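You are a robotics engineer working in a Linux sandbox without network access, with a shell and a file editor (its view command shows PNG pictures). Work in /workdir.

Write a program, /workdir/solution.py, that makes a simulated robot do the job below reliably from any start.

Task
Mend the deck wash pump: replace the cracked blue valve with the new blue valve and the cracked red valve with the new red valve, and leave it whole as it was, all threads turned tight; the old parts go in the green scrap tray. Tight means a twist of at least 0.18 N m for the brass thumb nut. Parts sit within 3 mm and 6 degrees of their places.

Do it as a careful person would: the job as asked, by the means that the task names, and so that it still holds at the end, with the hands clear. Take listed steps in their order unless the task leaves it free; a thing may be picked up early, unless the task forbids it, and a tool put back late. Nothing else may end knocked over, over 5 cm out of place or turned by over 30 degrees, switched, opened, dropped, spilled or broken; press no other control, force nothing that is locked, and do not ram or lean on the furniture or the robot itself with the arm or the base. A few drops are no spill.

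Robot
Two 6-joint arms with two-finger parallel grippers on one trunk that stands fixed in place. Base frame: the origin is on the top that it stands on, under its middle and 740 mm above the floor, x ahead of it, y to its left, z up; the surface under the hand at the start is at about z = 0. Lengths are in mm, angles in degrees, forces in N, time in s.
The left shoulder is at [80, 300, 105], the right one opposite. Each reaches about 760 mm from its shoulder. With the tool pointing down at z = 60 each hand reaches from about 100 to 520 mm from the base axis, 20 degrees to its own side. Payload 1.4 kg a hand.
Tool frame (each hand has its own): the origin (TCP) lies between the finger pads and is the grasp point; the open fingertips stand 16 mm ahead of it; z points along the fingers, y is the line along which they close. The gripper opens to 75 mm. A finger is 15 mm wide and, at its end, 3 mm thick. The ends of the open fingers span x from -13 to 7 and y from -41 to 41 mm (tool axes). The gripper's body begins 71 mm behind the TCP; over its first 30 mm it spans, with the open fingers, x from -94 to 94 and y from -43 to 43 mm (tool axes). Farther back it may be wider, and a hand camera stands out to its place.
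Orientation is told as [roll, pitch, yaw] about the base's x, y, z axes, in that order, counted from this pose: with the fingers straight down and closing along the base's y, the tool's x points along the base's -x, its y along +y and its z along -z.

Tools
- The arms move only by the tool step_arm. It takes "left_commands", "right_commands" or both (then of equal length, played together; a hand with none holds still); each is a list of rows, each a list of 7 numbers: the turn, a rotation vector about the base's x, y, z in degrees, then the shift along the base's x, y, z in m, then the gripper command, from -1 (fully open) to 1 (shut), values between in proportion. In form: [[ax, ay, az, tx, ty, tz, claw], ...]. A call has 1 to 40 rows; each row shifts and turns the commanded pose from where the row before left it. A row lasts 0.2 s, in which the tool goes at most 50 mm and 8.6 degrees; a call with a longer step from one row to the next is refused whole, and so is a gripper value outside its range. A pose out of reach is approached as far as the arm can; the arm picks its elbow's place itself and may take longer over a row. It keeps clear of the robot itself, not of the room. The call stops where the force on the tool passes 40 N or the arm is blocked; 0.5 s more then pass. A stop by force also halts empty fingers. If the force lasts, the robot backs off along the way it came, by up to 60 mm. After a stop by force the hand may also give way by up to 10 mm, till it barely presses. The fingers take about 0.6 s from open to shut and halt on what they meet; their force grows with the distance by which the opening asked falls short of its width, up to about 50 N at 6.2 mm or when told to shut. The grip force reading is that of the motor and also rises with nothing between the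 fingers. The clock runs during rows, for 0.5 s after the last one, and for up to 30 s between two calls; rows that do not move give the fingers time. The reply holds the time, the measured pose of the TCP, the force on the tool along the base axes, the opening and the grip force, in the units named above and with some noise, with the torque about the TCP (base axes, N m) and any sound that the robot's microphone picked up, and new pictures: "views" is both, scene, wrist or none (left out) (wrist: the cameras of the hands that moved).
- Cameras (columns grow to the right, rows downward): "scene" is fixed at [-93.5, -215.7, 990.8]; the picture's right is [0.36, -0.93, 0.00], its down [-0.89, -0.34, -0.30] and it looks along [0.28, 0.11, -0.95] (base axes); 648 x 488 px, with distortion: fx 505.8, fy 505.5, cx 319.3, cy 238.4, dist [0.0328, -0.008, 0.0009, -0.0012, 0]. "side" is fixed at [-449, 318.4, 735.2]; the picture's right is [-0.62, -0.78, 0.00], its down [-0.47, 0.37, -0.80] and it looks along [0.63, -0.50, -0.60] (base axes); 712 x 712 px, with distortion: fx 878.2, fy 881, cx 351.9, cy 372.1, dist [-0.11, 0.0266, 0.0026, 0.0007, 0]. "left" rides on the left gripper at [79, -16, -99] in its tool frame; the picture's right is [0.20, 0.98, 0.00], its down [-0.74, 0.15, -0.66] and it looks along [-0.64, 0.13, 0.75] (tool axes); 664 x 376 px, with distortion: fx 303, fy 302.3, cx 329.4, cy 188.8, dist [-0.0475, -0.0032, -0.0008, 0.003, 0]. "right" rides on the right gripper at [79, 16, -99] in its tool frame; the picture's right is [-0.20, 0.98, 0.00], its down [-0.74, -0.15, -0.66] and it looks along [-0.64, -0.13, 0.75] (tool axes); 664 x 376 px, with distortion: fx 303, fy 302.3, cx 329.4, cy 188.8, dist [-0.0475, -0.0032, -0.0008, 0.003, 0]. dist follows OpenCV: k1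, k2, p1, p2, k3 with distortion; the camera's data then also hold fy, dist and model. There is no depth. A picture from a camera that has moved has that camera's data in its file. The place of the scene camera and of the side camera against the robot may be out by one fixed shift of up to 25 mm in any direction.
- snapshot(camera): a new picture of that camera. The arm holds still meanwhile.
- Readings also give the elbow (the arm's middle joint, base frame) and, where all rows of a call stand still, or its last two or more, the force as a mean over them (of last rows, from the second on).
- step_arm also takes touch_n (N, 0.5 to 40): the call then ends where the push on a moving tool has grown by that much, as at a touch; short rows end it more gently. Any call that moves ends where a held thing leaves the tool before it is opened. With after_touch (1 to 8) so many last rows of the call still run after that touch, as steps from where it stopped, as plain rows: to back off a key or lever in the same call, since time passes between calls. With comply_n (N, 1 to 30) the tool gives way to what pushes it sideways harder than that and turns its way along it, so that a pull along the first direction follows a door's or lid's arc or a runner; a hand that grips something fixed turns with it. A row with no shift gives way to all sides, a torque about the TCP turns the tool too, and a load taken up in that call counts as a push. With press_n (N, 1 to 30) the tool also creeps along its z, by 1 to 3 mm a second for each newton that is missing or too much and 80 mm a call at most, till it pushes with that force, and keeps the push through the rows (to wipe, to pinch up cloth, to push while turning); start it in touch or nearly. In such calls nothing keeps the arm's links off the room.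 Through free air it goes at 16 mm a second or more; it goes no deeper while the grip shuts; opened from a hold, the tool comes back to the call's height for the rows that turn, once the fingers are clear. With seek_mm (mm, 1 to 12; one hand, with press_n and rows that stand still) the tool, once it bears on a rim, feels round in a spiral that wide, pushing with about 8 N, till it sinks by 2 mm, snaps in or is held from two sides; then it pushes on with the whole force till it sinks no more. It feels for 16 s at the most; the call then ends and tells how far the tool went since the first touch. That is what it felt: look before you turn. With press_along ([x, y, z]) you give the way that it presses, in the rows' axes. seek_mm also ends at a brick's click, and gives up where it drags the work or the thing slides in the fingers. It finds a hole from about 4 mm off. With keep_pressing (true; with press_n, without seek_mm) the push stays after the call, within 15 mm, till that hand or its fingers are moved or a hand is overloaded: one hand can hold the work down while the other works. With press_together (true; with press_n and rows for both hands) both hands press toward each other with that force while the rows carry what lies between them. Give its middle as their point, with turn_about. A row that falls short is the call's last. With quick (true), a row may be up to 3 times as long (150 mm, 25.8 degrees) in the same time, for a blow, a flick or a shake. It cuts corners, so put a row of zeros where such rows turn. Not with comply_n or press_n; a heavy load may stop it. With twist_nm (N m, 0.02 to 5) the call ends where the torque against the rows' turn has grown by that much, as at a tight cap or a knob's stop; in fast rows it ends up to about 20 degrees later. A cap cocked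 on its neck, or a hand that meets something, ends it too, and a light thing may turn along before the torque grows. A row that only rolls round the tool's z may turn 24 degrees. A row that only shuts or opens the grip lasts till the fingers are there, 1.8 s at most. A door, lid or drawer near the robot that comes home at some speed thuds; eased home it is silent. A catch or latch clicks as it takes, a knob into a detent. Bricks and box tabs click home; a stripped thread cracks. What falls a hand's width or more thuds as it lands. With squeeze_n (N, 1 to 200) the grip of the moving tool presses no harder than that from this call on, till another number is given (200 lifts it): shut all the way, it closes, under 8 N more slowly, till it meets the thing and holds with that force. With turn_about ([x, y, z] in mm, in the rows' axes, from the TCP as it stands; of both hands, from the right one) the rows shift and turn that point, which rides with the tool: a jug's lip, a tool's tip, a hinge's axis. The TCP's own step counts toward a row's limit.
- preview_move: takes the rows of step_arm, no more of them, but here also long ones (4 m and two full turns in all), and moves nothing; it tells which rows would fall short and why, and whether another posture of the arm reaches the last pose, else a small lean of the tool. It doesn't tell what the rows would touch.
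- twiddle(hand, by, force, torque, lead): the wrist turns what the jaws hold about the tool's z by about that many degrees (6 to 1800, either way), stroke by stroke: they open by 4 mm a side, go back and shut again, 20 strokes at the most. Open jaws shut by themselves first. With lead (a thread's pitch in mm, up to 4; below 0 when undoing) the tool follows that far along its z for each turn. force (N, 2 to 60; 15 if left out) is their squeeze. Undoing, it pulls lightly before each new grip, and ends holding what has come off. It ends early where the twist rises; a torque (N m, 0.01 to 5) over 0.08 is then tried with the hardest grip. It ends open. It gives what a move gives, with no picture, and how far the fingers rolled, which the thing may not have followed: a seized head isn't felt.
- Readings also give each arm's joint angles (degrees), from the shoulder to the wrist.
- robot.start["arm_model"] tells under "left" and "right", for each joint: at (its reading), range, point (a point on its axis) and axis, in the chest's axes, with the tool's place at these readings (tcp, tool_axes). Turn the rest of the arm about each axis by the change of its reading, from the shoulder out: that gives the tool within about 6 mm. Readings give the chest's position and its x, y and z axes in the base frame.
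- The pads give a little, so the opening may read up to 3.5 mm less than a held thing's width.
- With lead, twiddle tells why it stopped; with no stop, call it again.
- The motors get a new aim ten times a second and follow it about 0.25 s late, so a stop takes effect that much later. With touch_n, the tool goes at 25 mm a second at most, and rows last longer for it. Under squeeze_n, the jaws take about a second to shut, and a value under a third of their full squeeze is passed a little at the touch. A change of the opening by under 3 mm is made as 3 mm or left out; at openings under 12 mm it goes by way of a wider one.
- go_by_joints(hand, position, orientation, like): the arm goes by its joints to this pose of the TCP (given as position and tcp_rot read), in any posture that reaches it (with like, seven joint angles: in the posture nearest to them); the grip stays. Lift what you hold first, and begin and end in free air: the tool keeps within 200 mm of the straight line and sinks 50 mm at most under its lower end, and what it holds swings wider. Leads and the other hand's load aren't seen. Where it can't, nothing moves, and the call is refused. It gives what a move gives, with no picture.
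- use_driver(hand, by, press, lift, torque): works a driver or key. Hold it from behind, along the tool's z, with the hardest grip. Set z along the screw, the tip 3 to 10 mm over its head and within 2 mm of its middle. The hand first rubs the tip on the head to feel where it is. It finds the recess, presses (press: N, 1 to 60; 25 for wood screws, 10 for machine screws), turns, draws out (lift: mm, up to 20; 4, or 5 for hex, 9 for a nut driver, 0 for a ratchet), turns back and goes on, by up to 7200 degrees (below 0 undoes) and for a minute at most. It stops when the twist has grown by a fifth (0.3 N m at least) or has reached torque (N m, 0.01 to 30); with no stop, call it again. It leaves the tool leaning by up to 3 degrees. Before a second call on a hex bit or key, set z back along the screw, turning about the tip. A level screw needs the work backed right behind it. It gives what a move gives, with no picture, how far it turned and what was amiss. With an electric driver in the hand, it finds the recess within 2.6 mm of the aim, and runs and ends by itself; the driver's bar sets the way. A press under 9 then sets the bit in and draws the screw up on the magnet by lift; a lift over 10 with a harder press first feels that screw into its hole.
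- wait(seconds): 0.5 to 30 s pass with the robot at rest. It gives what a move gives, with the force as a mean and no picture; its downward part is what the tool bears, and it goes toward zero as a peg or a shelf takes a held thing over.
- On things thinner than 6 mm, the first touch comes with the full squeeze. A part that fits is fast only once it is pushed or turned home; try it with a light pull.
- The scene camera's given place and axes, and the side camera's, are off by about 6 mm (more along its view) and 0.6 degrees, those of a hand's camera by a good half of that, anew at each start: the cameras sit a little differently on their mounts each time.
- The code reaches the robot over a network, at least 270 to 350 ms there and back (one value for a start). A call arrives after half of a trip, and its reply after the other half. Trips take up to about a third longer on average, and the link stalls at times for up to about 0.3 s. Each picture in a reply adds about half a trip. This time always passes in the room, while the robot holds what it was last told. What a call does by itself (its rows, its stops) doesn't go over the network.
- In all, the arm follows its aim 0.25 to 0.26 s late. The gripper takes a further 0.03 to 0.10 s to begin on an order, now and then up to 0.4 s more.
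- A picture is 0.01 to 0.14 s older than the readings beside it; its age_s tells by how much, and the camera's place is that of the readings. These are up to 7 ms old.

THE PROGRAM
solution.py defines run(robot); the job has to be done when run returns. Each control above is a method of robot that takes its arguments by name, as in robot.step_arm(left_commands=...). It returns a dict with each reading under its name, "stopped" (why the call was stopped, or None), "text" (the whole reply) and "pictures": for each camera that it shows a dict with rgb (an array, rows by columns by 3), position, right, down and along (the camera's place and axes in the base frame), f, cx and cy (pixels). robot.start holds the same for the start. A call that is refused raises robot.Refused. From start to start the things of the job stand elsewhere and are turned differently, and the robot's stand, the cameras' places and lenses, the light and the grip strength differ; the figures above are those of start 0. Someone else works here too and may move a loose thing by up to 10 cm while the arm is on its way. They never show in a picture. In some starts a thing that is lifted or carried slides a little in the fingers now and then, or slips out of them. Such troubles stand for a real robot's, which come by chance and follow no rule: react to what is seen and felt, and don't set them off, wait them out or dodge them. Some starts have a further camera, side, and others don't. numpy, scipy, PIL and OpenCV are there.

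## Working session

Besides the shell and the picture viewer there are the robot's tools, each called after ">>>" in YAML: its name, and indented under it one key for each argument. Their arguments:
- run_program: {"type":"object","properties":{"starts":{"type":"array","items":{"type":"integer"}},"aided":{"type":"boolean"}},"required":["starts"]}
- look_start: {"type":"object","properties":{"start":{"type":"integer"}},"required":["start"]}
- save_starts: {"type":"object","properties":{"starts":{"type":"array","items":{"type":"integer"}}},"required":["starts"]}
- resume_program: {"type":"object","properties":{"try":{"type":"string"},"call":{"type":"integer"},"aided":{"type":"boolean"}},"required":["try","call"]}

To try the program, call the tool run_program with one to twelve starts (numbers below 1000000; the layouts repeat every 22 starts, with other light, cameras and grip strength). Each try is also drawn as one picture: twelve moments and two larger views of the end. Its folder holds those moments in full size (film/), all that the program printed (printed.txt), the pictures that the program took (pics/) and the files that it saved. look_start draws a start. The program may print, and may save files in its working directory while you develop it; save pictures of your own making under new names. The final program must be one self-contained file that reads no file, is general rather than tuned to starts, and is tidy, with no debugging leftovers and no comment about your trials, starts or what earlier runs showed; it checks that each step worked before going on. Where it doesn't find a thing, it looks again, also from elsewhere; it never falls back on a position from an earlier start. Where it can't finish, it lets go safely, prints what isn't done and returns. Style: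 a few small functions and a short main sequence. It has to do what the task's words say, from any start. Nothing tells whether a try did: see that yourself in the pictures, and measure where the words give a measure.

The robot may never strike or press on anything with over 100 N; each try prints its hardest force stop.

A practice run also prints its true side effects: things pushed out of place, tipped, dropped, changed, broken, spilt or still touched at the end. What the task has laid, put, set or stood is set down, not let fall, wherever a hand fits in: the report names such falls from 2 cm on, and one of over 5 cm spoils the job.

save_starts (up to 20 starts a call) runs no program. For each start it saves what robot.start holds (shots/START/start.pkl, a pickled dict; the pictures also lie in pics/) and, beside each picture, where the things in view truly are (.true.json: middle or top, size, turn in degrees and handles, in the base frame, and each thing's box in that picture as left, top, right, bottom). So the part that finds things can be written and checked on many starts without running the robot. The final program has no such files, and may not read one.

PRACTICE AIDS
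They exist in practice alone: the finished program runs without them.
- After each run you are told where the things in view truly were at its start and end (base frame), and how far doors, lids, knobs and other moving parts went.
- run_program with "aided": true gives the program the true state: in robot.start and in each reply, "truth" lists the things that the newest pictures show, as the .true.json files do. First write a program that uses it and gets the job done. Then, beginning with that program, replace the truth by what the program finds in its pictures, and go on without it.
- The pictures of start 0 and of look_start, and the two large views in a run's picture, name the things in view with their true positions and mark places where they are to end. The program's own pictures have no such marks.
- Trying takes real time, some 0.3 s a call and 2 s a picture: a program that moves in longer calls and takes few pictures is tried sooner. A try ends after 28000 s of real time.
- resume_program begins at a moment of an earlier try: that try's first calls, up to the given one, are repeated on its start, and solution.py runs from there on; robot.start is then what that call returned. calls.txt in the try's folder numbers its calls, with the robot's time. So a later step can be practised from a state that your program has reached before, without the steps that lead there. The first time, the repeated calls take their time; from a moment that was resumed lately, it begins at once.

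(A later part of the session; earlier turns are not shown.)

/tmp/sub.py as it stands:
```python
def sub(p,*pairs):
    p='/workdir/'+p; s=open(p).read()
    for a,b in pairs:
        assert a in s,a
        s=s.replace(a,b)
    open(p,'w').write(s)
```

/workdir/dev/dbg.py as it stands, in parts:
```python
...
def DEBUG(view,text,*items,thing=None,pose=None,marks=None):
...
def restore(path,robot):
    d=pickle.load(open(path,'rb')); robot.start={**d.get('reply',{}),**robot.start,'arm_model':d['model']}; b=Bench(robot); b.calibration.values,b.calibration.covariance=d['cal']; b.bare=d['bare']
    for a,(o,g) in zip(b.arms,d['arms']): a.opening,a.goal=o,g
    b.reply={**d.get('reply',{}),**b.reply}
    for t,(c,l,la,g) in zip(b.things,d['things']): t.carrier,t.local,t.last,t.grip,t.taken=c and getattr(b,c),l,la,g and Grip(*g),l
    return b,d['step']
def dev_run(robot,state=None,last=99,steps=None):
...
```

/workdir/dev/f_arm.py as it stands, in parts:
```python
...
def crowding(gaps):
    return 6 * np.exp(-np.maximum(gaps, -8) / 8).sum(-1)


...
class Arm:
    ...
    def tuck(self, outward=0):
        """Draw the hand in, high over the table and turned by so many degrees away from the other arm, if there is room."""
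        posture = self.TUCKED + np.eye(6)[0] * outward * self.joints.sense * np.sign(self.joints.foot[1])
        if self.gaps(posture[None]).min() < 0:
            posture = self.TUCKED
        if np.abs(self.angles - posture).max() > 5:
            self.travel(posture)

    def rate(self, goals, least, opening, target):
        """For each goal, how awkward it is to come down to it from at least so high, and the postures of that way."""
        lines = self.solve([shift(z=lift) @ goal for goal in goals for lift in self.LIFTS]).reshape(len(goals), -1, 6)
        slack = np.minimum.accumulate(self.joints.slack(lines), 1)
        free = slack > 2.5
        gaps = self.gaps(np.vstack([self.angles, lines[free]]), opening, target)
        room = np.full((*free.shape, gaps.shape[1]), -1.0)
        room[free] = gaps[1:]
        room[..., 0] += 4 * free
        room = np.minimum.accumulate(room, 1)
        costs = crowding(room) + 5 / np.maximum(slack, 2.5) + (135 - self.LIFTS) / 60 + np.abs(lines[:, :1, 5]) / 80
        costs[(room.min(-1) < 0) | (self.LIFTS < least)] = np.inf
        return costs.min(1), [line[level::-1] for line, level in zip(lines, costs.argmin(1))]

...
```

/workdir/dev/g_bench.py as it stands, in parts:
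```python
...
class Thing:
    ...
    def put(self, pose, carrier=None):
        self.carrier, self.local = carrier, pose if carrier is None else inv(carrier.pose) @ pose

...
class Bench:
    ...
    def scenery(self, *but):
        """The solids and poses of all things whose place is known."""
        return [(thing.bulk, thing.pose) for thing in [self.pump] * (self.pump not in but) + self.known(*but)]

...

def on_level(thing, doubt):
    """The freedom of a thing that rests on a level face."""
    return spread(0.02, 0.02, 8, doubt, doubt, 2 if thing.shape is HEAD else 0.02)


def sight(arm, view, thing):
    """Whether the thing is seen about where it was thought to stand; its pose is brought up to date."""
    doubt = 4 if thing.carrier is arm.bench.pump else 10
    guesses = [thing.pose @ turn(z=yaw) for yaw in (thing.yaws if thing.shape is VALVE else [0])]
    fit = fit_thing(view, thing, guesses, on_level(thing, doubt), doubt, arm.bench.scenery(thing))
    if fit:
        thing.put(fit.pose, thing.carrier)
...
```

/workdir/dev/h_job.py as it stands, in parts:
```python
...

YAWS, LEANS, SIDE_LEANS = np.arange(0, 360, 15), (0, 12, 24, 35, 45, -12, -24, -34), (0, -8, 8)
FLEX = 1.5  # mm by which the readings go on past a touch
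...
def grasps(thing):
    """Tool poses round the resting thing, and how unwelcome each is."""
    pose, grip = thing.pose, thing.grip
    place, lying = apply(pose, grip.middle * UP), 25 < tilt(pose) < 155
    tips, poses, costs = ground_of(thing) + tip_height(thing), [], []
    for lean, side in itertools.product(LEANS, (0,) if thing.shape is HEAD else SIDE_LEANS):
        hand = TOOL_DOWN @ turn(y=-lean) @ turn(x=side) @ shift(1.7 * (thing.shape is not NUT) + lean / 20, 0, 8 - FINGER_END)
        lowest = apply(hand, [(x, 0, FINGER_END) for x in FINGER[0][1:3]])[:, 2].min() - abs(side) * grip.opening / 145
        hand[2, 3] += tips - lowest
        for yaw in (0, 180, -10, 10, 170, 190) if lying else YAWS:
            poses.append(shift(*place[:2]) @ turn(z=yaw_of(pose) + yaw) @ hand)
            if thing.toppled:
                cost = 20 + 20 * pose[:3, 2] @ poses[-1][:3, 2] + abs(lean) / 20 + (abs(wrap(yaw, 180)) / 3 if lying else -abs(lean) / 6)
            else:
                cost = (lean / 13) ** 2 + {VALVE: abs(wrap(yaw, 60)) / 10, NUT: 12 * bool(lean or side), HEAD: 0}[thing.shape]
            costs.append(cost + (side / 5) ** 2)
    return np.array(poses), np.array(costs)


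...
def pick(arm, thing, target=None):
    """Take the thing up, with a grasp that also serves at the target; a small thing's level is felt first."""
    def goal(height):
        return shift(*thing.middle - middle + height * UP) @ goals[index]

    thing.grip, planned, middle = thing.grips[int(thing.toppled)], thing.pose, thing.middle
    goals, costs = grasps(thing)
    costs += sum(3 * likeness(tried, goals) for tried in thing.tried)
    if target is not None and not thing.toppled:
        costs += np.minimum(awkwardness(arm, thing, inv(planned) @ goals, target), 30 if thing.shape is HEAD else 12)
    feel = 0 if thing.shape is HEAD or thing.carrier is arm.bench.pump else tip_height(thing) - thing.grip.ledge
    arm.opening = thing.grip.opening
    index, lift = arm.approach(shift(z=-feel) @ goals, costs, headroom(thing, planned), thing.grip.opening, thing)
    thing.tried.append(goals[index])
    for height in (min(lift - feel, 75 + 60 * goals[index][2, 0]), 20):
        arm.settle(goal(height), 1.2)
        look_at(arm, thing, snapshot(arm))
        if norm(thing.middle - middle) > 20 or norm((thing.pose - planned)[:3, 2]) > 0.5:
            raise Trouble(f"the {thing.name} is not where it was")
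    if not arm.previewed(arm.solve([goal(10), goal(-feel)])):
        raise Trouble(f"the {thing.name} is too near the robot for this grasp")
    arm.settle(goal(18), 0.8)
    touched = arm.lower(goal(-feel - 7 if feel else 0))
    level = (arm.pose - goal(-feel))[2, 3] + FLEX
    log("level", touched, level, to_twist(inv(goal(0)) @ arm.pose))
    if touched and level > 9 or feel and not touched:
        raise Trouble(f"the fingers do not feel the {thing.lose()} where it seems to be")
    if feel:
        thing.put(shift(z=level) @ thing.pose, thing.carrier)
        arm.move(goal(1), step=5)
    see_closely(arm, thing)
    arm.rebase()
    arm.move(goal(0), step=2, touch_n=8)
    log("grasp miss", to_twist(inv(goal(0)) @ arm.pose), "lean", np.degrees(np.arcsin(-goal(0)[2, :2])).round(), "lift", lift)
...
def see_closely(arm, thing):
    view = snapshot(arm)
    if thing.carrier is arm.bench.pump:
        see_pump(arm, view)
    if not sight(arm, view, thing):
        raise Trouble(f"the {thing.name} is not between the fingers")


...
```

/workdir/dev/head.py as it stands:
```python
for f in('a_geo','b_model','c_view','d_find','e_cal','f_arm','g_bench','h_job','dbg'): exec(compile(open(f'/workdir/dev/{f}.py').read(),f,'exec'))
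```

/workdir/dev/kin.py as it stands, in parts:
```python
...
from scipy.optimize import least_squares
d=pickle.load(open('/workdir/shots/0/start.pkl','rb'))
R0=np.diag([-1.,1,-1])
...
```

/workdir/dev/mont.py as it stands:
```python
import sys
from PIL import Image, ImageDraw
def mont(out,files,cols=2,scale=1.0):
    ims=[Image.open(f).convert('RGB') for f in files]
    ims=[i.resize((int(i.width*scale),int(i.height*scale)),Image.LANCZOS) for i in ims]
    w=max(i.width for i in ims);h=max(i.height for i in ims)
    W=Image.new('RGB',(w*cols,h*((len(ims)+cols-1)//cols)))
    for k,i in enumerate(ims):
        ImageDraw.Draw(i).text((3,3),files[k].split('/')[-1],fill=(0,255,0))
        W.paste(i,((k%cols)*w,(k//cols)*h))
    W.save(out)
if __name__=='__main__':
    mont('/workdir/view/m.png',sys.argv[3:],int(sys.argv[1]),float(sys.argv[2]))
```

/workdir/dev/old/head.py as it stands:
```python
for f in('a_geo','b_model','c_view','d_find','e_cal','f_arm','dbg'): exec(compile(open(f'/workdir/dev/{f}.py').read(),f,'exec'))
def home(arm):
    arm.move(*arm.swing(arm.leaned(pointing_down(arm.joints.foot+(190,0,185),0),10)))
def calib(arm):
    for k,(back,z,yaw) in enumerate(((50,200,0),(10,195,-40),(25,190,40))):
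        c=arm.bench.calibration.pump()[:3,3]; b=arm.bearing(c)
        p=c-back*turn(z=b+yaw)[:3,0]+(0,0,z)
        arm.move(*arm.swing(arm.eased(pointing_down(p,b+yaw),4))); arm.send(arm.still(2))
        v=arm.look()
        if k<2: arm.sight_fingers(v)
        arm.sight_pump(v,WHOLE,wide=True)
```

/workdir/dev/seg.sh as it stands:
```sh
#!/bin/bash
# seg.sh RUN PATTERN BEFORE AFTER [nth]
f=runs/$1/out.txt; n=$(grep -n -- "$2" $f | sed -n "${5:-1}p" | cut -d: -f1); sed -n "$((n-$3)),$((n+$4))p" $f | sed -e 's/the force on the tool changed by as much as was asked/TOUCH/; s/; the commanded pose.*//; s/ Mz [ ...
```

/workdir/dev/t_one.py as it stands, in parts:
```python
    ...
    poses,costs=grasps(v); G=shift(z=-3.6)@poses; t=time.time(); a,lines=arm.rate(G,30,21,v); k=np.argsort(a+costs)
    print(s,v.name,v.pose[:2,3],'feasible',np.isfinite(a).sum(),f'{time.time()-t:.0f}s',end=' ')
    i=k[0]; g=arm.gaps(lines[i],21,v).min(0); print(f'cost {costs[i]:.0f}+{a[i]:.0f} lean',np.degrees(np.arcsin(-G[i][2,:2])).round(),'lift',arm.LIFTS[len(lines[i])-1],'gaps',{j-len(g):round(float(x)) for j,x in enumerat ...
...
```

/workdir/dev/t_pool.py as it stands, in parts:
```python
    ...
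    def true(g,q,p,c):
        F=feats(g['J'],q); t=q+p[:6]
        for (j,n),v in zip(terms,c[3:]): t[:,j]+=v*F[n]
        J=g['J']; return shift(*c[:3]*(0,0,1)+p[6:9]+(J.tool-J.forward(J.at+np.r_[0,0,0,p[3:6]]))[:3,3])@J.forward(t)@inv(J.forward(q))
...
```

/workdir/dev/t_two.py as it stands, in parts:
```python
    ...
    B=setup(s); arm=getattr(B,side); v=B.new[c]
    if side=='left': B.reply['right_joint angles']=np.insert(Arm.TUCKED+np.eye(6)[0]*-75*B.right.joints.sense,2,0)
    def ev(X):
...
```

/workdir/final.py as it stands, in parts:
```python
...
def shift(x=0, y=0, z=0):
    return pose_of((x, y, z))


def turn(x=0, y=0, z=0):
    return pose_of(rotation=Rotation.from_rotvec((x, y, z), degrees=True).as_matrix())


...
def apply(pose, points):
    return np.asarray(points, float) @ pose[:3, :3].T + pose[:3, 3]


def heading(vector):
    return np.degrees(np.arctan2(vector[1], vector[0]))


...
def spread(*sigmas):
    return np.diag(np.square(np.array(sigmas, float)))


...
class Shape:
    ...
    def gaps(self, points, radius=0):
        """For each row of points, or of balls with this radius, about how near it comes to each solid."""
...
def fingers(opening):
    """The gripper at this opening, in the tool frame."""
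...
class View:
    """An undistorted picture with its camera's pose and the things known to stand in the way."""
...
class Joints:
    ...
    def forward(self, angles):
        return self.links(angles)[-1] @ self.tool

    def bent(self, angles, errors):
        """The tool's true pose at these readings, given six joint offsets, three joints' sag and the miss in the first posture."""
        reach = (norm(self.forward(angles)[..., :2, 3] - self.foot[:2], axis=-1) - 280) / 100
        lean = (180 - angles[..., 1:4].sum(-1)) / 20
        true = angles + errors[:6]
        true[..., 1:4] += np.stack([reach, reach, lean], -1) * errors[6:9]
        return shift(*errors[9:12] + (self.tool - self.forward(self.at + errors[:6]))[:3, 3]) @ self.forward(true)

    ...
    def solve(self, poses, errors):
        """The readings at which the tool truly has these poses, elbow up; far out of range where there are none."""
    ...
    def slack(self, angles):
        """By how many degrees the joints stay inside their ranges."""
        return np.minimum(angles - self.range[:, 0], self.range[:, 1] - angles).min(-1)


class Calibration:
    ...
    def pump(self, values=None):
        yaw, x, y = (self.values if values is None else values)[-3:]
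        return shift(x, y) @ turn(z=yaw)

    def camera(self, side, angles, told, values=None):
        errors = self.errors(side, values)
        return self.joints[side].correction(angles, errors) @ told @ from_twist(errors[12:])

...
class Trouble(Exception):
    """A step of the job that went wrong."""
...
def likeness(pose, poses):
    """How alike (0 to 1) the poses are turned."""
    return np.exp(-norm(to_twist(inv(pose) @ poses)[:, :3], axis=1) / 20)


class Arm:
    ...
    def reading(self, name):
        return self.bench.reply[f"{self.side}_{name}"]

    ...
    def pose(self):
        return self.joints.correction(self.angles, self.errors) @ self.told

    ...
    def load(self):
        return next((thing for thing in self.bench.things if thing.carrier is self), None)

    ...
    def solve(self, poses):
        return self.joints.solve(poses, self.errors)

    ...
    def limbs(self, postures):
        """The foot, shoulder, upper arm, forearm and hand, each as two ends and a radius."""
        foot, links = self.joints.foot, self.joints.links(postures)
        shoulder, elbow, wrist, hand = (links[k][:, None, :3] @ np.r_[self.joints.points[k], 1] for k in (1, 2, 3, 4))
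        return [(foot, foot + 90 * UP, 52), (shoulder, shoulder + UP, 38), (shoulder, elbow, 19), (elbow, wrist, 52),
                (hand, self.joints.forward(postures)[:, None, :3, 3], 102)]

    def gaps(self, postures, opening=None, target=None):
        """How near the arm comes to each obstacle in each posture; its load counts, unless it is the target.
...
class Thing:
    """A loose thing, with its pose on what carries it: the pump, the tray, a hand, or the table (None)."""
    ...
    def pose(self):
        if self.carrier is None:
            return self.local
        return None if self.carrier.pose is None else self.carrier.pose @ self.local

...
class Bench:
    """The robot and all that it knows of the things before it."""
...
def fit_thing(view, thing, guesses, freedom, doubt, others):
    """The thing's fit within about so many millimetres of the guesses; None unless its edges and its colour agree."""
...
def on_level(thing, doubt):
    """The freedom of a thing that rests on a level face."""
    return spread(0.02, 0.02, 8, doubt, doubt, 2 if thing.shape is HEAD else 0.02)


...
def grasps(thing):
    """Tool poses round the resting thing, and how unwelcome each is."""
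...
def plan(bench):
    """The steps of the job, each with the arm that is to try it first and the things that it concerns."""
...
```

```bash
cd /workdir && python dev/mont.py 2 0.5 runs/023_start57/dbg/d10[5-8].jpg && W=170 bash dev/seg.sh 023_start57 "missed" 0 12 | grep -v preview
```

```text
TROUBLE the fingers missed the new red valve
  #442 step r 1  t669.3 p[48.7, -74.9, 39.8] F[0.4, 0.0, -0.7] w41.9 
  #443 step r 5  t671.2 p[49.2, -75.2, 78.4] F[0.4, -0.2, -1.4] w41.9 
  #444 step r 1  t672.4 p[49.4, -75.7, 78.9] F[0.4, 0.4, -0.9] w74.9 
  #447 step r 14  t677.5 p[-35.0, -138.8, 199.8] F[0.8, 0.6, 0.3] w74.9 
[d108 #448] bare
[d109 #448] new red valve 0.00 0 col 0.00 t0 d [0. 0. 0.] true [48.0, -33.0, 13.0] y-145 t0 err [110.2 -27.1  89.5]
[d110 #448] new red valve 0.35 10 col 0.74 t0 d [1.51 4.33 0.  ] true [48.0, -33.0, 13.0] y-145 t0 err [ 1.6  9.7 -0.5]
[d111 #448] new red valve 0.22 6 col 0.74 t90 d [10.25 13.42 -0.  ] true [48.0, -33.0, 13.0] y-145 t0 err [-0.6  6.4 -0.9]
[d112 #448] new red valve 0.30 6 col 0.78 t110 d [ 7.38 -4.88  0.  ] true [48.0, -33.0, 13.0] y-145 t0 err [ 1.6 10.7 -2.3]
[d113 #448] new red valve 0.20 3 col 0.49 t180 d [-11.53  -4.81  -0.  ] true [48.0, -33.0, 13.0] y-145 t0 err [-11.4   0.6  -1.3]
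TROUBLE the right hand finds no way in for the new red valve
  #449 step r 1  t687.3 p[-35.0, -139.1, 199.8] F[-0.9, -0.7, 1.0] w41.9 
```

View /workdir/view/m.png

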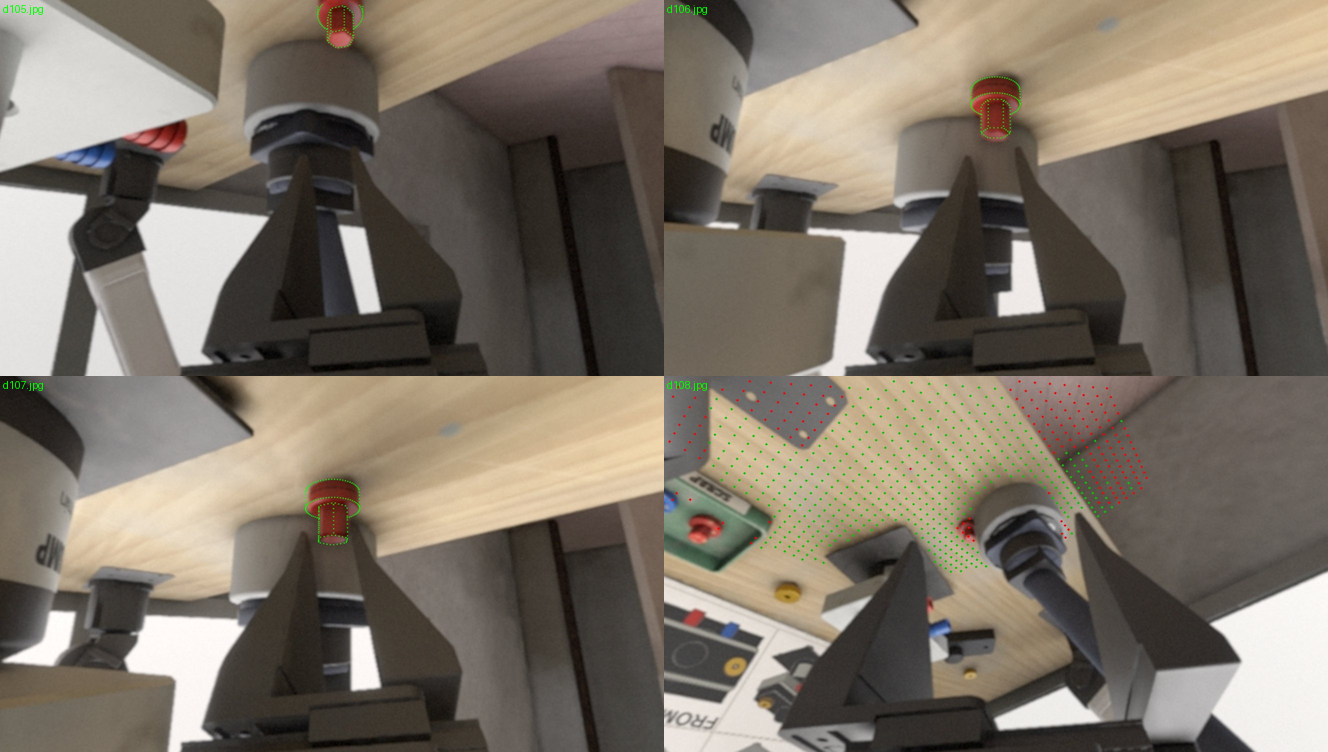

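```bash
cd /workdir && cat dev/replay.py | head -40; cat dev/t_held2.py | head -30
```

```text
"""Replays logged runs through the current code and stores the fit_thing cases."""
import os,sys,glob; os.makedirs('/tmp/off',exist_ok=True); os.chdir('/tmp/off'); exec(open('/workdir/dev/head.py').read())
DEBUG=lambda *a,**k:None
SH={id(v):k for k,v in list(globals().items()) if isinstance(v,Shape)}
class End(BaseException): pass
class P:
    Refused=KeyError
    def __init__(s,run): s.f=open(f'/workdir/runs/{run}/log.pkl','rb'); s.start=pickle.load(s.f)[2]; s.n=0
    def __getattr__(s,n):
        def f(**k):
            try: m,_,r=pickle.load(s.f)
            except EOFError: raise End
            s.n+=1
            if m!=n: print('diverged',s.n); raise End
            if n=='snapshot': s.shot=r
            return r
        return f
real=fit_thing; rp=sight_pump; rc=close_on; SEEN=[None,None]; HELD={}
def sight_pump(arm,view,wide=False):
    s=rp(arm,view,wide); SEEN[:]=R.n,s; return s
def close_on(arm,thing): rc(arm,thing); HELD[thing.name]=thing.local.copy(),R.n,LV[0]
LV=[0]
def log(*a):
    if a[0]=='level': LV[0]=a[2]*a[1]
def fit_thing(view,thing,guesses,cov,doubt,others):
    fit=real(view,thing,guesses,cov,doubt,others); who=[sys._getframe(k).f_code.co_name for k in(1,2,3)]
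    cam=list(R.shot['pictures'])[0]; arm=getattr(B,cam)
    if who[0]!='discover':
      CASES.append(dict(run=run,call=R.n,who=who,name=thing.name,picture=R.shot['pictures'][cam],camera=view.camera,tool=arm.pose,width=arm.reading('grip_width'),guesses=guesses,cov=cov,doubt=doubt,
        others=[(SH[id(s)],p) for s,p in others],fit=fit and fit.pose,share=fit and fit.share,truth=R.shot.get('truth'),pump=B.pump.pose,seen=SEEN[1] if SEEN[0]==R.n else None,held=HELD.get(thing.name)))
    return fit
for run in sys.argv[1:]:
    CASES=[]; R=P(run); B=Bench(R)
    try:
        for s in plan(B)[:int(os.environ.get('N',99))]: persist(*s)
    except (End,Trouble): pass
    pickle.dump(CASES,open(f'/workdir/cases/{run}.pkl','wb')); print(run,len(CASES),R.n,flush=True)
exec(open('/workdir/dev/t_held.py').read().split("if __name__")[0]); keepD=DEBUG; DEBUG=lambda *a,**k:None
C=[c for f in sorted(glob.glob('/workdir/cases/023*.pkl')) for c in pickle.load(open(f,'rb')) if c['who'][:2]==['sight_load','line_up'] and truth(c)][::2]
def two(view,th,P,o):
    f=fit_thing(view,th,[shift(z=-z)@P for z in(0,3,6,9)],spread(.02,.02,.02,.1,.1,1.5),0,o)
    if f and (P-f.pose)[2,3]>3.5: return f
    return fit_thing(view,th,[P],spread(.02,.02,.02,1.2,1.2,.3),0,o)
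def rev(view,th,P,o):
    f=fit_thing(view,th,[P],spread(.02,.02,.02,1.2,1.2,.3),1,o)
    if f and norm((P-f.pose)[:3,3])<2.8: return f
    return fit_thing(view,th,[shift(z=-z)@P for z in(0,3,6,9)],spread(.02,.02,.02,.1,.1,1.5),0,o)
def one(view,th,P,o): return fit_thing(view,th,[shift(z=-z)@P for z in(0,4,8)],spread(.02,.02,.02,.5,.5,1),0,o)
for fn in(two,rev,one):
  for up in(0,5):
    E=[]
    for c in C:
        view=View(c['picture']); view.camera=c['camera']; view.blockers=[(fingers(round(c['width'])),c['tool']),(POLE,np.eye(4))]
        th=Thing(c['name'],VALVE_KIND,'blue' if 'blue' in c['name'] else 'red'); P=shift(z=up-2.2*bool(c['held'][2]))@c['tool']@c['held'][0]
        fit=fn(view,th,P,[(globals()[n],p) for n,p in c['others']])
        u=c['tool'][:3,0]*(1,1,0); u/=norm(u); M=np.array([u,np.cross(u,UP),UP]); e0=M@(apply(P,(0,0,12.5))-truth(c)[0]); e=M@(apply(fit.pose if fit else P,(0,0,12.5))-truth(c)[0]); E.append([*e0,*e,fit is not None])
    E=np.array(E); print(fn.__name__,up,len(E),'ok',E[:,6].sum(),'rms',np.sqrt((E[:,:6]**2).mean(0)),'x',np.percentile(E[:,3],[0,10,50,90,100]),'z',np.percentile(E[:,5],[0,10,50,90,100]))
```

```bash
cd /workdir && cat > dev/t_level.py <<'EOF'
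"""Collects the views of each table pick: cases/level.dat"""
import os,sys,glob,re; os.makedirs('/tmp/off',exist_ok=True); os.chdir('/tmp/off'); exec(open('/workdir/dev/head.py').read()); OUT=[]
for run in sys.argv[1:]:
    L=open(f'/workdir/runs/{run}/out.txt').read().split('\n'); picks=[]; step=0
    for i,l in enumerate(L):
        if l.startswith('STEP'): step=int(l.split()[1])
        if l.startswith('level True') and step in(6,8,10,11):
            pat=r'\[d(\d+) #(\d+)\] (new \w+ valve|thumb nut) .* t0 .*true (\[.*?\]).*err \[(.*)\]'
            before=[m for m in map(lambda s:re.match(pat,s),L[i-16:i]) if m][-2:]; after=[m for m in map(lambda s:re.match(pat,s),L[i:i+4]) if m][:1]
            if len(before)==2 and after: picks.append(dict(run=run,step=step,level=float(l.split()[2]),ok=not any('TROUBLE' in s for s in L[i:i+9]),name=after[0][3],
               views=[dict(d=int(m[1]),call=int(m[2]),est=np.array(eval(m[4]))+np.array(m[5].split(),float),true=np.array(eval(m[4]))) for m in before+after]))
    want={v['call']:(p,v) for p in picks for v in p['views']}
    f=open(f'/workdir/runs/{run}/log.pkl','rb'); st=pickle.load(f)[2]; B=Bench(type('R',(),{'start':st})); n=0
    while True:
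        try: name,k,r=pickle.load(f)
        except EOFError: break
        n+=1
        if name!='preview_move': B.reply.update(r)
        if n in want:
            p,v=want[n]; B.calibration.values=pickle.load(open(f'/workdir/runs/{run}/state{p["step"]}.pkl','rb'))['cal'][0]; arm=getattr(B,k['camera'])
            v.update(picture=r['pictures'][arm.side],camera=B.calibration.camera(arm.side,arm.angles,View(r['pictures'][arm.side]).told),tool=arm.pose,width=arm.reading('grip_width'))
    OUT+=picks
pickle.dump(OUT,open('/workdir/cases/level.dat','wb')); print(len(OUT))
EOF
python dev/t_level.py $(ls runs | grep ^023)
cat > dev/t_level2.py <<'EOF'
import os,sys,glob,re; os.makedirs('/tmp/off',exist_ok=True); os.chdir('/tmp/off'); exec(open('/workdir/dev/head.py').read()); DEBUG=lambda *a,**k:None
for p in pickle.load(open('/workdir/cases/level.dat','rb')):
    nut='nut' in p['name']; th=Thing(p['name'],NUT_KIND if nut else VALVE_KIND,'brass' if nut else p['name'].split()[1]); rays=[]; zs=[]
    for v in p['views']:
        view=View(v['picture']); view.camera=v['camera']; view.blockers=[(fingers(round(v['width'])),v['tool']),(POLE,np.eye(4))]
        P=shift(*v['est']-th.height/2*UP); f=fit_thing(view,th,[P@turn(z=y) for y in th.yaws],on_level(th,10),3,[])
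        if not f: zs.append(99); continue
        eye=view.camera[:3,3]; c=apply(f.pose,th.height/2*UP); d=(c-eye)/-(c-eye)[2]; rays.append((eye,d/norm(d)))
        g=fit_thing(view,th,[shift(*d*k)@f.pose for k in(-6,-3,0,3,6)],spread(.02,.02,8,20,20,10),0,[]); zs.append(g.pose[2,3] if g else 99)
    def tri(R):
        A=sum(np.eye(3)-np.outer(d,d) for e,d in R); return np.linalg.solve(A,sum((np.eye(3)-np.outer(d,d))@e for e,d in R))[2]-th.height/2
    print(p['run'][-2:],p['name'][-10:],'lean %3.0f'%np.degrees(np.arcsin(-v['tool'][2,0]))," felt %.1f"%p['level'],'size',np.round(zs,1),'tri %.1f %.1f'%(tri(rays[:2]),tri(rays)),'' if p['ok'] else 'FAIL')
EOF
python dev/t_level2.py
```

```text
27Traceback (most recent call last):
  File "/workdir/dev/t_level2.py", line 5, in <module>
    view=View(v['picture']); view.camera=v['camera']; view.blockers=[(fingers(round(v['width'])),v['tool']),(POLE,np.eye(4))]
              ~^^^^^^^^^^^
KeyError: 'picture'
```

```bash
cd /workdir && sed -i "s/^for p in pickle.load(open('\/workdir\/cases\/level.dat','rb')):/for p in [p for p in pickle.load(open('\/workdir\/cases\/level.dat','rb')) if all('picture' in v for v in p['views'])]:/" dev/t_level2.py && python dev/t_level2.py
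```

```text
15  red valve lean  -0  felt 3.4 size [3.7 1.3 1.7] tri -6.9 -2.5 
15 thumb nut lean  -0  felt -0.0 size [-1.  -7.  -2.4] tri -4.2 -3.1 
15 thumb nut lean   0  felt -0.6 size [-3.3 -2.7 -2.1] tri -4.5 -4.5 
19 blue valve lean  12  felt 6.2 size [3.7 4.  4.2] tri 0.2 3.4 
19  red valve lean   0  felt 5.1 size [3.8 2.7 2.2] tri 0.7 1.9 
19 thumb nut lean  -0  felt 0.1 size [-2.7 -1.4 -1.2] tri -7.2 -4.1 
19 thumb nut lean   0  felt 1.0 size [-0.5 -0.9 -0.7] tri -1.4 -0.8 
46 blue valve lean  12  felt 4.9 size [3.7 3.3 3.6] tri -3.4 0.2 
46 thumb nut lean  -0  felt -0.5 size [-1.2 -3.4 -2.3] tri -8.2 -5.6 
46 thumb nut lean  -0  felt -0.4 size [-1.4 -2.8 -2.3] tri -4.3 -4.5 
50 blue valve lean  12  felt 6.0 size [4.6 5.  4.8] tri 4.8 6.6 
50  red valve lean  12  felt 3.4 size [1.1 2.3 2.5] tri 2.4 3.6 
50 thumb nut lean   0  felt -0.6 size [-0.7 -2.7 -2.1] tri -3.9 -3.7 
55 blue valve lean -23  felt 7.6 size [4.8 6.8 4.8] tri 100.4 109.4 
57 blue valve lean -23  felt 7.0 size [2.5 2.4 4.4] tri -40.0 71.9 
57 blue valve lean  12  felt 2.4 size [102.5  99.   99. ] tri 78.6 78.6 
57  red valve lean  35  felt 6.3 size [3.7 2.8 2.8] tri 2.6 4.2 FAIL
65 blue valve lean   0  felt 6.3 size [3.6 3.1 3.7] tri 9.6 10.1 
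65  red valve lean -12  felt 2.7 size [1.6 0.6 0.9] tri -6.3 -9.2 
65 thumb nut lean  -0  felt 0.4 size [-5.  -6.4 -2.7] tri -16.7 -8.5 
65 thumb nut lean   0  felt -2.4 size [-4.8 -4.7 -4.4] tri -14.1 -5.6 
t8 blue valve lean  24  felt 5.8 size [3.6 3.3 3.1] tri 3.7 4.8 
t8  red valve lean   0  felt 5.1 size [2.3 1.9 2. ] tri 0.4 0.5 
t8 thumb nut lean   0  felt -1.2 size [-2.3 -3.9 -3.5] tri -7.1 -5.2 
t8 thumb nut lean   0  felt -0.7 size [-1.1 -3.4 -2.7] tri -2.5 -5.6 
```

```bash
cd /workdir && mkdir -p dev/old6 && cp dev/[a-h]_*.py dev/old6/ && cat > dev/t_cramp.py <<'EOF'
"""t_cramp.py RUN STEP COLOUR: the best told gaps to the stand, by kind of grasp"""
import os,sys,glob,re; os.makedirs('/tmp/off',exist_ok=True); os.chdir('/tmp/off'); exec(open('/workdir/dev/head.py').read())
run,step=sys.argv[1:3]; st=pickle.load(open(f'/workdir/runs/{run}/log.pkl','rb'))[2]; B,_=restore(f'/workdir/runs/{run}/state{step}.pkl',type('R',(),{'start':st})())
v=B.new[sys.argv[3]=='red']; v.grip=v.grips[0]
if len(sys.argv)>4: v.put(shift(*map(float,sys.argv[4:6])))
print(v.pose[:3,3]); sk=np.vstack([fingers(21).skin,WRIST.skin])
for arm in B.arms:
  if arm is B.left: B.reply['right_joint angles']=list(np.insert(arm.TUCKED+np.eye(6)[0]*-75*B.right.joints.sense,2,0))
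  for SIDE_LEANS in((0,),(-8,8),(-16,16),(-24,24)):
    G,c=grasps(v); G=shift(z=-2.5)@G; q=arm.solve(G); ok=arm.joints.slack(q)>2.5; G,q,c=G[ok],q[ok],c[ok]; g=arm.gaps(q,21,v); ok=g[:,1:].min(1)>0; G,q,g=G[ok],q[ok],g[ok]
    told=g[:,-5:].min(1); true=g[:,-10:-5].min(1); k=np.argsort(-told)[:4]
    print(arm.side,SIDE_LEANS,len(G),*[f'[{told[i]:.0f}/{true[i]:.0f}/{g[i,1:-10].min():.0f} y{heading(-G[i][:,0]):.0f} l{np.degrees(np.arcsin(-G[i][2,0])):.0f}]' for i in k])
EOF
python dev/t_cramp.py 023_start55 8 red 87 -175; python dev/t_cramp.py 023_start57 8 red 40 -70;  python dev/t_cramp.py 023_start57 8 red 48 -33
```

```text
[  87. -175.    0.]
right (0,) 24 [10/17/2 y105 l-24] [7/15/14 y120 l-12] [7/13/1 y105 l-0] [5/13/2 y150 l-34]
right (-8, 8) 49 [9/15/1 y105 l-0] [8/15/3 y120 l-12] [8/15/0 y120 l-24] [7/6/0 y-15 l-34]
right (-16, 16) 36 [10/19/4 y90 l-12] [10/15/6 y-15 l-0] [8/15/6 y-15 l12] [8/7/12 y150 l35]
right (-24, 24) 29 [11/18/2 y75 l-12] [10/19/2 y90 l-12] [9/7/2 y30 l-34] [8/7/3 y-45 l-24]
left (0,) 24 [10/3/12 y-60 l45] [10/3/8 y-45 l45] [9/15/2 y-30 l45] [8/10/9 y-60 l35]
left (-8, 8) 47 [11/4/1 y-60 l45] [10/15/1 y-15 l45] [10/15/21 y-15 l35] [9/16/16 y-30 l35]
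left (-16, 16) 34 [13/17/0 y-75 l35] [11/17/2 y-105 l35] [11/6/1 y-45 l35] [10/15/8 y-30 l35]
left (-24, 24) 22 [12/15/2 y-105 l35] [10/8/1 y-30 l35] [9/16/2 y-15 l35] [9/3/3 y-15 l45]
[ 40. -70.   0.]
right (0,) 27 [25/23/2 y165 l45] [22/20/40 y-135 l-34] [21/22/29 y60 l45] [21/21/29 y45 l45]
right (-8, 8) 59 [25/25/4 y135 l45] [24/21/37 y-135 l-34] [23/21/36 y-135 l-24] [22/19/40 y-150 l-34]
right (-16, 16) 52 [25/25/2 y135 l45] [25/25/2 y150 l35] [25/22/37 y-150 l-34] [24/23/4 y-165 l-0]
right (-24, 24) 53 [25/25/5 y165 l35] [25/25/1 y180 l45] [24/22/40 y-165 l-34] [24/23/4 y-165 l-0]
left (0,) 23 [23/9/22 y-90 l-12] [22/21/15 y-105 l-12] [19/17/4 y-120 l-12] [17/3/21 y-90 l-0]
left (-8, 8) 32 [24/23/12 y-90 l-12] [23/16/17 y-150 l-0] [22/19/5 y-165 l-0] [22/18/14 y-90 l-0]
left (-16, 16) 19 [25/19/1 y-75 l-12] [25/22/9 y-150 l-0] [23/21/12 y-135 l-0] [23/23/6 y-90 l-0]
left (-24, 24) 6 [19/15/1 y-105 l24] [17/12/1 y-105 l35] [10/15/1 y-45 l12] [7/3/1 y-30 l24]
[ 48. -33.   0.]
right (0,) 3 [0/1/15 y90 l45] [0/0/16 y75 l35] [0/1/20 y75 l45]
right (-8, 8) 10 [5/4/0 y135 l35] [3/3/4 y105 l45] [2/2/4 y120 l35] [1/2/6 y105 l45]
right (-16, 16) 11 [4/4/1 y105 l45] [4/3/6 y135 l35] [2/3/1 y120 l45] [2/2/4 y90 l45]
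right (-24, 24) 8 [7/6/8 y150 l35] [3/0/5 y-150 l-0] [3/2/11 y135 l35] [2/2/0 y90 l35]
left (0,) 1 [7/1/1 y-135 l45]
left (-8, 8) 3 [8/1/0 y-30 l12] [7/0/12 y-135 l-0] [4/0/1 y-45 l12]
left (-16, 16) 3 [9/1/4 y-30 l12] [7/1/6 y-135 l-0] [5/1/5 y-45 l12]
left (-24, 24) 2 [9/1/6 y-30 l12] [6/1/4 y-45 l12]
```

```bash
cd /workdir && cat dev/sub.py | head -8 && python - <<'EOF'
import sys; sys.path.insert(0,'dev')
from sub import sub
sub('dev/g_bench.py',
('''def on_level(thing, doubt):
    """The freedom of a thing that rests on a level face."""
    return spread(0.02, 0.02, 8, doubt, doubt, 2 if thing.shape is HEAD else 0.02)


def sight(arm, view, thing):
    """Whether the thing is seen about where it was thought to stand; its pose is brought up to date."""
    doubt = 4 if thing.carrier is arm.bench.pump else 10
    guesses = [thing.pose @ turn(z=yaw) for yaw in (thing.yaws if thing.shape is VALVE else [0])]
    fit = fit_thing(view, thing, guesses, on_level(thing, doubt), doubt, arm.bench.scenery(thing))
''','''def on_level(thing, doubt, level_doubt=0.02):
    """The freedom of a thing that rests on a level face."""
    return spread(0.02, 0.02, 8, doubt, doubt, 2 if thing.shape is HEAD else level_doubt)


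def sight(arm, view, thing, level_doubt=2.5):
    """Whether the thing is seen about where it was thought to stand; its pose is brought up to date."""
    doubts = (4, 0.02) if thing.carrier is arm.bench.pump else (10, level_doubt)
    guesses = [thing.pose @ turn(z=yaw) for yaw in (thing.yaws if thing.shape is VALVE else [0])]
    fit = fit_thing(view, thing, guesses, on_level(thing, *doubts), doubts[0], arm.bench.scenery(thing))
'''))
sub('dev/h_job.py',
('''(0, -8, 8)''','''(0, -8, 8, -16, 16)'''),
('''    for lean, side in itertools.product(LEANS, (0,) if thing.shape is HEAD else SIDE_LEANS):
        hand = TOOL_DOWN @ turn(y=-lean) @ turn(x=side) @ shift(1.7 * (thing.shape is not NUT) + lean / 20, 0, 8 - FINGER_END)
''','''    for lean, side in itertools.product(LEANS, (0,) if thing.shape is HEAD else SIDE_LEANS):
        hand = TOOL_DOWN @ turn(y=-lean) @ turn(x=side) @ shift(1.7 * (thing.shape is not NUT) + lean / 20, side / 10, 8 - FINGER_END)
'''),
('''    feel = 0 if thing.shape is HEAD''','''    if thing.shape is VALVE:
        goals, costs = np.vstack([goals @ shift(x) for x in (0, -4.5, 4)]), np.r_[costs, costs + 3, costs + 3]
    costs += sum(3 * likeness(tried, goals) for tried in thing.tried)
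    feel = 0 if thing.shape is HEAD'''),
('''    goals, costs = grasps(thing)
    costs += sum(3 * likeness(tried, goals) for tried in thing.tried)
''','''    goals, costs = grasps(thing)
'''),
('''    if not sight(arm, view, thing):
        raise Trouble(f"the {thing.name} is not between''','''    if not sight(arm, view, thing, 0.5):
        raise Trouble(f"the {thing.name} is not between'''))
EOF
python - <<'EOF'
import os; os.chdir('/tmp/off'); exec(open('/workdir/dev/head.py').read())
st=pickle.load(open('/workdir/shots/0/start.pkl','rb')); B=Bench(type('R',(),{'start':st})); a=B.right
for d in((0,0,0),(25,-15,0),(25,-25,0),(30,-30,0),(22,-28,0)):
    q=a.TUCKED+(0,*d,0,0); L=a.limbs(q[None]); print(d,a.joints.forward(q)[:3,3].round(),'elbow',L[3][0].round(),'wrist',L[3][1].round())
v=B.new[0]; v.put(np.eye(4)); v.grip=v.grips[0]; G,c=grasps(v)
for k in range(5):
    T=G[k*24]; print(SIDE_LEANS[k],[apply(T,(0,s*10.5,z))[1:].round(1) for s in(-1,1) for z in(15,8)])
EOF
```

```text
def sub(p,*pairs):
    p='/workdir/'+p; s=open(p).read()
    for a,b in pairs:
        assert a in s,a
        s=s.replace(a,b)
    open(p,'w').write(s)
(0, 0, 0) [ 228. -300.  195.] elbow [[[ -19. -300.  350.]]] wrist [[[ 217. -300.  439.]]]
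(25, -15, 0) [ 310. -300.  174.] elbow [[[  94. -300.  369.]]] wrist [[[ 342. -300.  416.]]]
(25, -25, 0) [ 341. -300.  214.] elbow [[[  94. -300.  369.]]] wrist [[[ 330. -300.  458.]]]
(30, -30, 0) [ 364. -300.  212.] elbow [[[ 117. -300.  366.]]] wrist [[[ 353. -300.  456.]]]
(22, -28, 0) [ 342. -300.  241.] elbow [[[  80. -300.  369.]]] wrist [[[ 305. -300.  483.]]]
0 [array([-10.5,  15.5]), array([-10.5,  22.5]), array([10.5, 15.5]), array([10.5, 22.5])]
-8 [array([-10.2,  15.2]), array([-11.2,  22.1]), array([10.6, 18.1]), array([ 9.6, 25. ])]
8 [array([-10.6,  18.1]), array([-9.6, 25. ]), array([10.2, 15.2]), array([11.2, 22.1])]
-16 [array([-9.7, 14.9]), array([-11.6,  21.6]), array([10.5, 20.7]), array([ 8.6, 27.4])]
16 [array([-10.5,  20.7]), array([-8.6, 27.4]), array([ 9.7, 14.9]), array([11.6, 21.6])]
```

```bash
cd /workdir && python - <<'EOF'
import sys; sys.path.insert(0,'dev')
from sub import sub
sub('dev/f_arm.py',
('''        """Draw the hand in, high over the table and turned by so many degrees away from the other arm, if there is room."""
        posture = self.TUCKED + np.eye(6)[0] * outward * self.joints.sense * np.sign(self.joints.foot[1])
''','''        """Draw the hand in, high over the table and swung by so many degrees away from the other arm, if there is room."""
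        posture = self.TUCKED + outward * np.array([self.joints.sense * np.sign(self.joints.foot[1]), 0.33, -0.3, 0, 0, 0])
'''),
('''        costs = crowding(room) + 5 / np.maximum(slack, 2.5) + (135 - self.LIFTS) / 60 + np.abs(lines[:, :1, 5]) / 80
''','''        costs = crowding(room) + 2 * crowding(room[..., -2 * len(STAND.corners):])
        costs += 5 / np.maximum(slack, 2.5) + (135 - self.LIFTS) / 60 + np.abs(lines[:, :1, 5]) / 80
'''))
sub('dev/h_job.py',('level > 9 or feel','level > 8 or feel'))
EOF
cat > dev/t_plan.py <<'EOF'
"""t_plan.py RUN:STEP:COLOUR[:x:y] ...: the first grasps that pick would try"""
import os,sys,glob,re; os.makedirs('/tmp/off',exist_ok=True); os.chdir('/tmp/off'); exec(open('/workdir/dev/head.py').read())
for a in sys.argv[1:]:
  run,step,col,*xy=a.split(':'); st=pickle.load(open(f'/workdir/runs/{run}/log.pkl','rb'))[2]; B,_=restore(f'/workdir/runs/{run}/state{step}.pkl',type('R',(),{'start':st})())
  v=B.new[col=='red']
  if xy: v.put(shift(*map(float,xy)))
  arm=B.right; out=[]; t=time.time()
  def travel(q,then):
    g=arm.gaps(np.array(then),21,v).min(0); T=arm.joints.bent(then[-1],arm.errors)
    out.append(f'[{g[-5:].min():.0f}/{g[-10:-5].min():.0f}/{g[1:-10].min():.0f} y{heading(-T[:,0]):.0f} l{np.degrees(np.arcsin(-T[2,0])):.0f} s{np.degrees(np.arcsin(-T[2,1])):.0f} x{apply(inv(T),v.middle+7.5*UP)[0]:.0f}]')
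    if len(out)==1: out[0]+=f' {time.time()-t:.0f}s'
    if len(out)>4: raise Trouble
  arm.travel=travel
  try: pick(arm,v,B.pump.pose@v.home)
  except Trouble: print(a[4:],v.pose[:2,3].round(),*out)
EOF
python dev/t_plan.py 023_start55:8:red 023_start55:6:blue 023_start57:8:red 023_start57:6:blue 023_start19:8:red 023_start8:8:red 023_start15:6:blue 023_start65:6:blue 023_start65:8:red 023_start50:8:red 023_start46:6:blue:20:-60
```

```text
start55:8:red [  93. -179.] [6/14/12 y121 l-12 s-0 x3] 16s [3/9/18 y-14 l12 s8 x-2] [4/7/8 y166 l12 s-8 x-2] [7/13/5 y106 l-0 s-0 x3] [3/7/15 y-14 l0 s8 x-2]
start55:6:blue [ 54. -77.] [25/23/21 y-165 l-24 s7 x-1] 12s [28/24/11 y15 l35 s-7 x-0] [22/25/23 y-150 l-12 s8 x-1] [26/25/18 y45 l35 s-0 x-1] [23/18/24 y-150 l-24 s-0 x-1]
start57:8:red [ 41. -77.] [25/24/16 y-153 l0 s8 x-2] 12s [25/25/36 y-153 l-24 s7 x-1] [25/25/16 y42 l35 s-0 x-1] [25/21/12 y-168 l-12 s8 x-1] [20/21/9 y12 l24 s-7 x-1]
start57:6:blue [  51. -175.] [13/11/21 y-14 l12 s8 x-2] 14s [20/19/9 y91 l-12 s0 x-1] [12/11/9 y61 l0 s8 x-2] [11/8/20 y1 l12 s8 x-2] [11/12/26 y166 l-24 s-7 x-1]
start19:8:red [  51. -166.] [28/17/18 y-3 l12 s8 x-2] 9s [28/16/18 y177 l-0 s-8 x-2] [19/9/22 y57 l12 s-0 x-2] [27/16/25 y177 l-12 s-8 x-1] [25/19/20 y-18 l12 s8 x-2]
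start8:8:red [ 103. -185.] [10/9/8 y14 l0 s-0 x3] 15s [13/11/7 y29 l-0 s8 x3] [4/12/15 y104 l-12 s-0 x3] [4/5/26 y149 l-0 s-8 x-2] [9/7/8 y29 l-0 s8 x-2]
start15:6:blue [ 123. -243.] [17/21/11 y-3 l-12 s8 x-1] 13s [18/18/10 y-18 l-24 s0 x-1] [21/23/5 y-18 l-12 s8 x3] [21/20/10 y-33 l-34 s-0 x4] [12/17/6 y87 l0 s-16 x-2]
start65:6:blue [  19. -185.] [14/7/23 y167 l0 s0 x3] 14s [17/9/19 y152 l-12 s-0 x3] [15/13/9 y107 l-12 s8 x-1] [17/10/10 y152 l-0 s0 x3] [15/7/33 y167 l-12 s-0 x3]
start65:8:red [ 123. -226.] [19/21/8 y-2 l-12 s-0 x-1] 12s [18/21/13 y-2 l-12 s8 x-1] [22/24/7 y-2 l0 s8 x3] [18/21/3 y-2 l0 s8 x-2] [10/11/11 y133 l24 s-7 x-1]
start50:8:red [  78. -135.] [27/26/27 y137 l12 s0 x-2] 5s [28/30/22 y-178 l-0 s0 x-2] [35/33/13 y2 l12 s-0 x-2] [26/26/22 y137 l0 s0 x-2] [30/30/15 y-178 l12 s0 x-2]
start46:6:blue:20:-60 [ 20. -60.] [2/11/45 y75 l45 s0 x-5] 19s [0/10/42 y60 l45 s-6 x-4] [1/11/33 y60 l45 s-11 x-3] [1/10/42 y75 l45 s6 x-4] [3/10/45 y90 l45 s11 x-3]
```

```bash
cd /workdir && cat > solution.py <<'EOF'
exec(open('/workdir/dev/head.py').read())
def run(robot):
    dev_run(robot,steps=lambda b:plan(b)[:2]+[(park,b.right,v) for v in b.new])
EOF
```

```text
(no output)
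```

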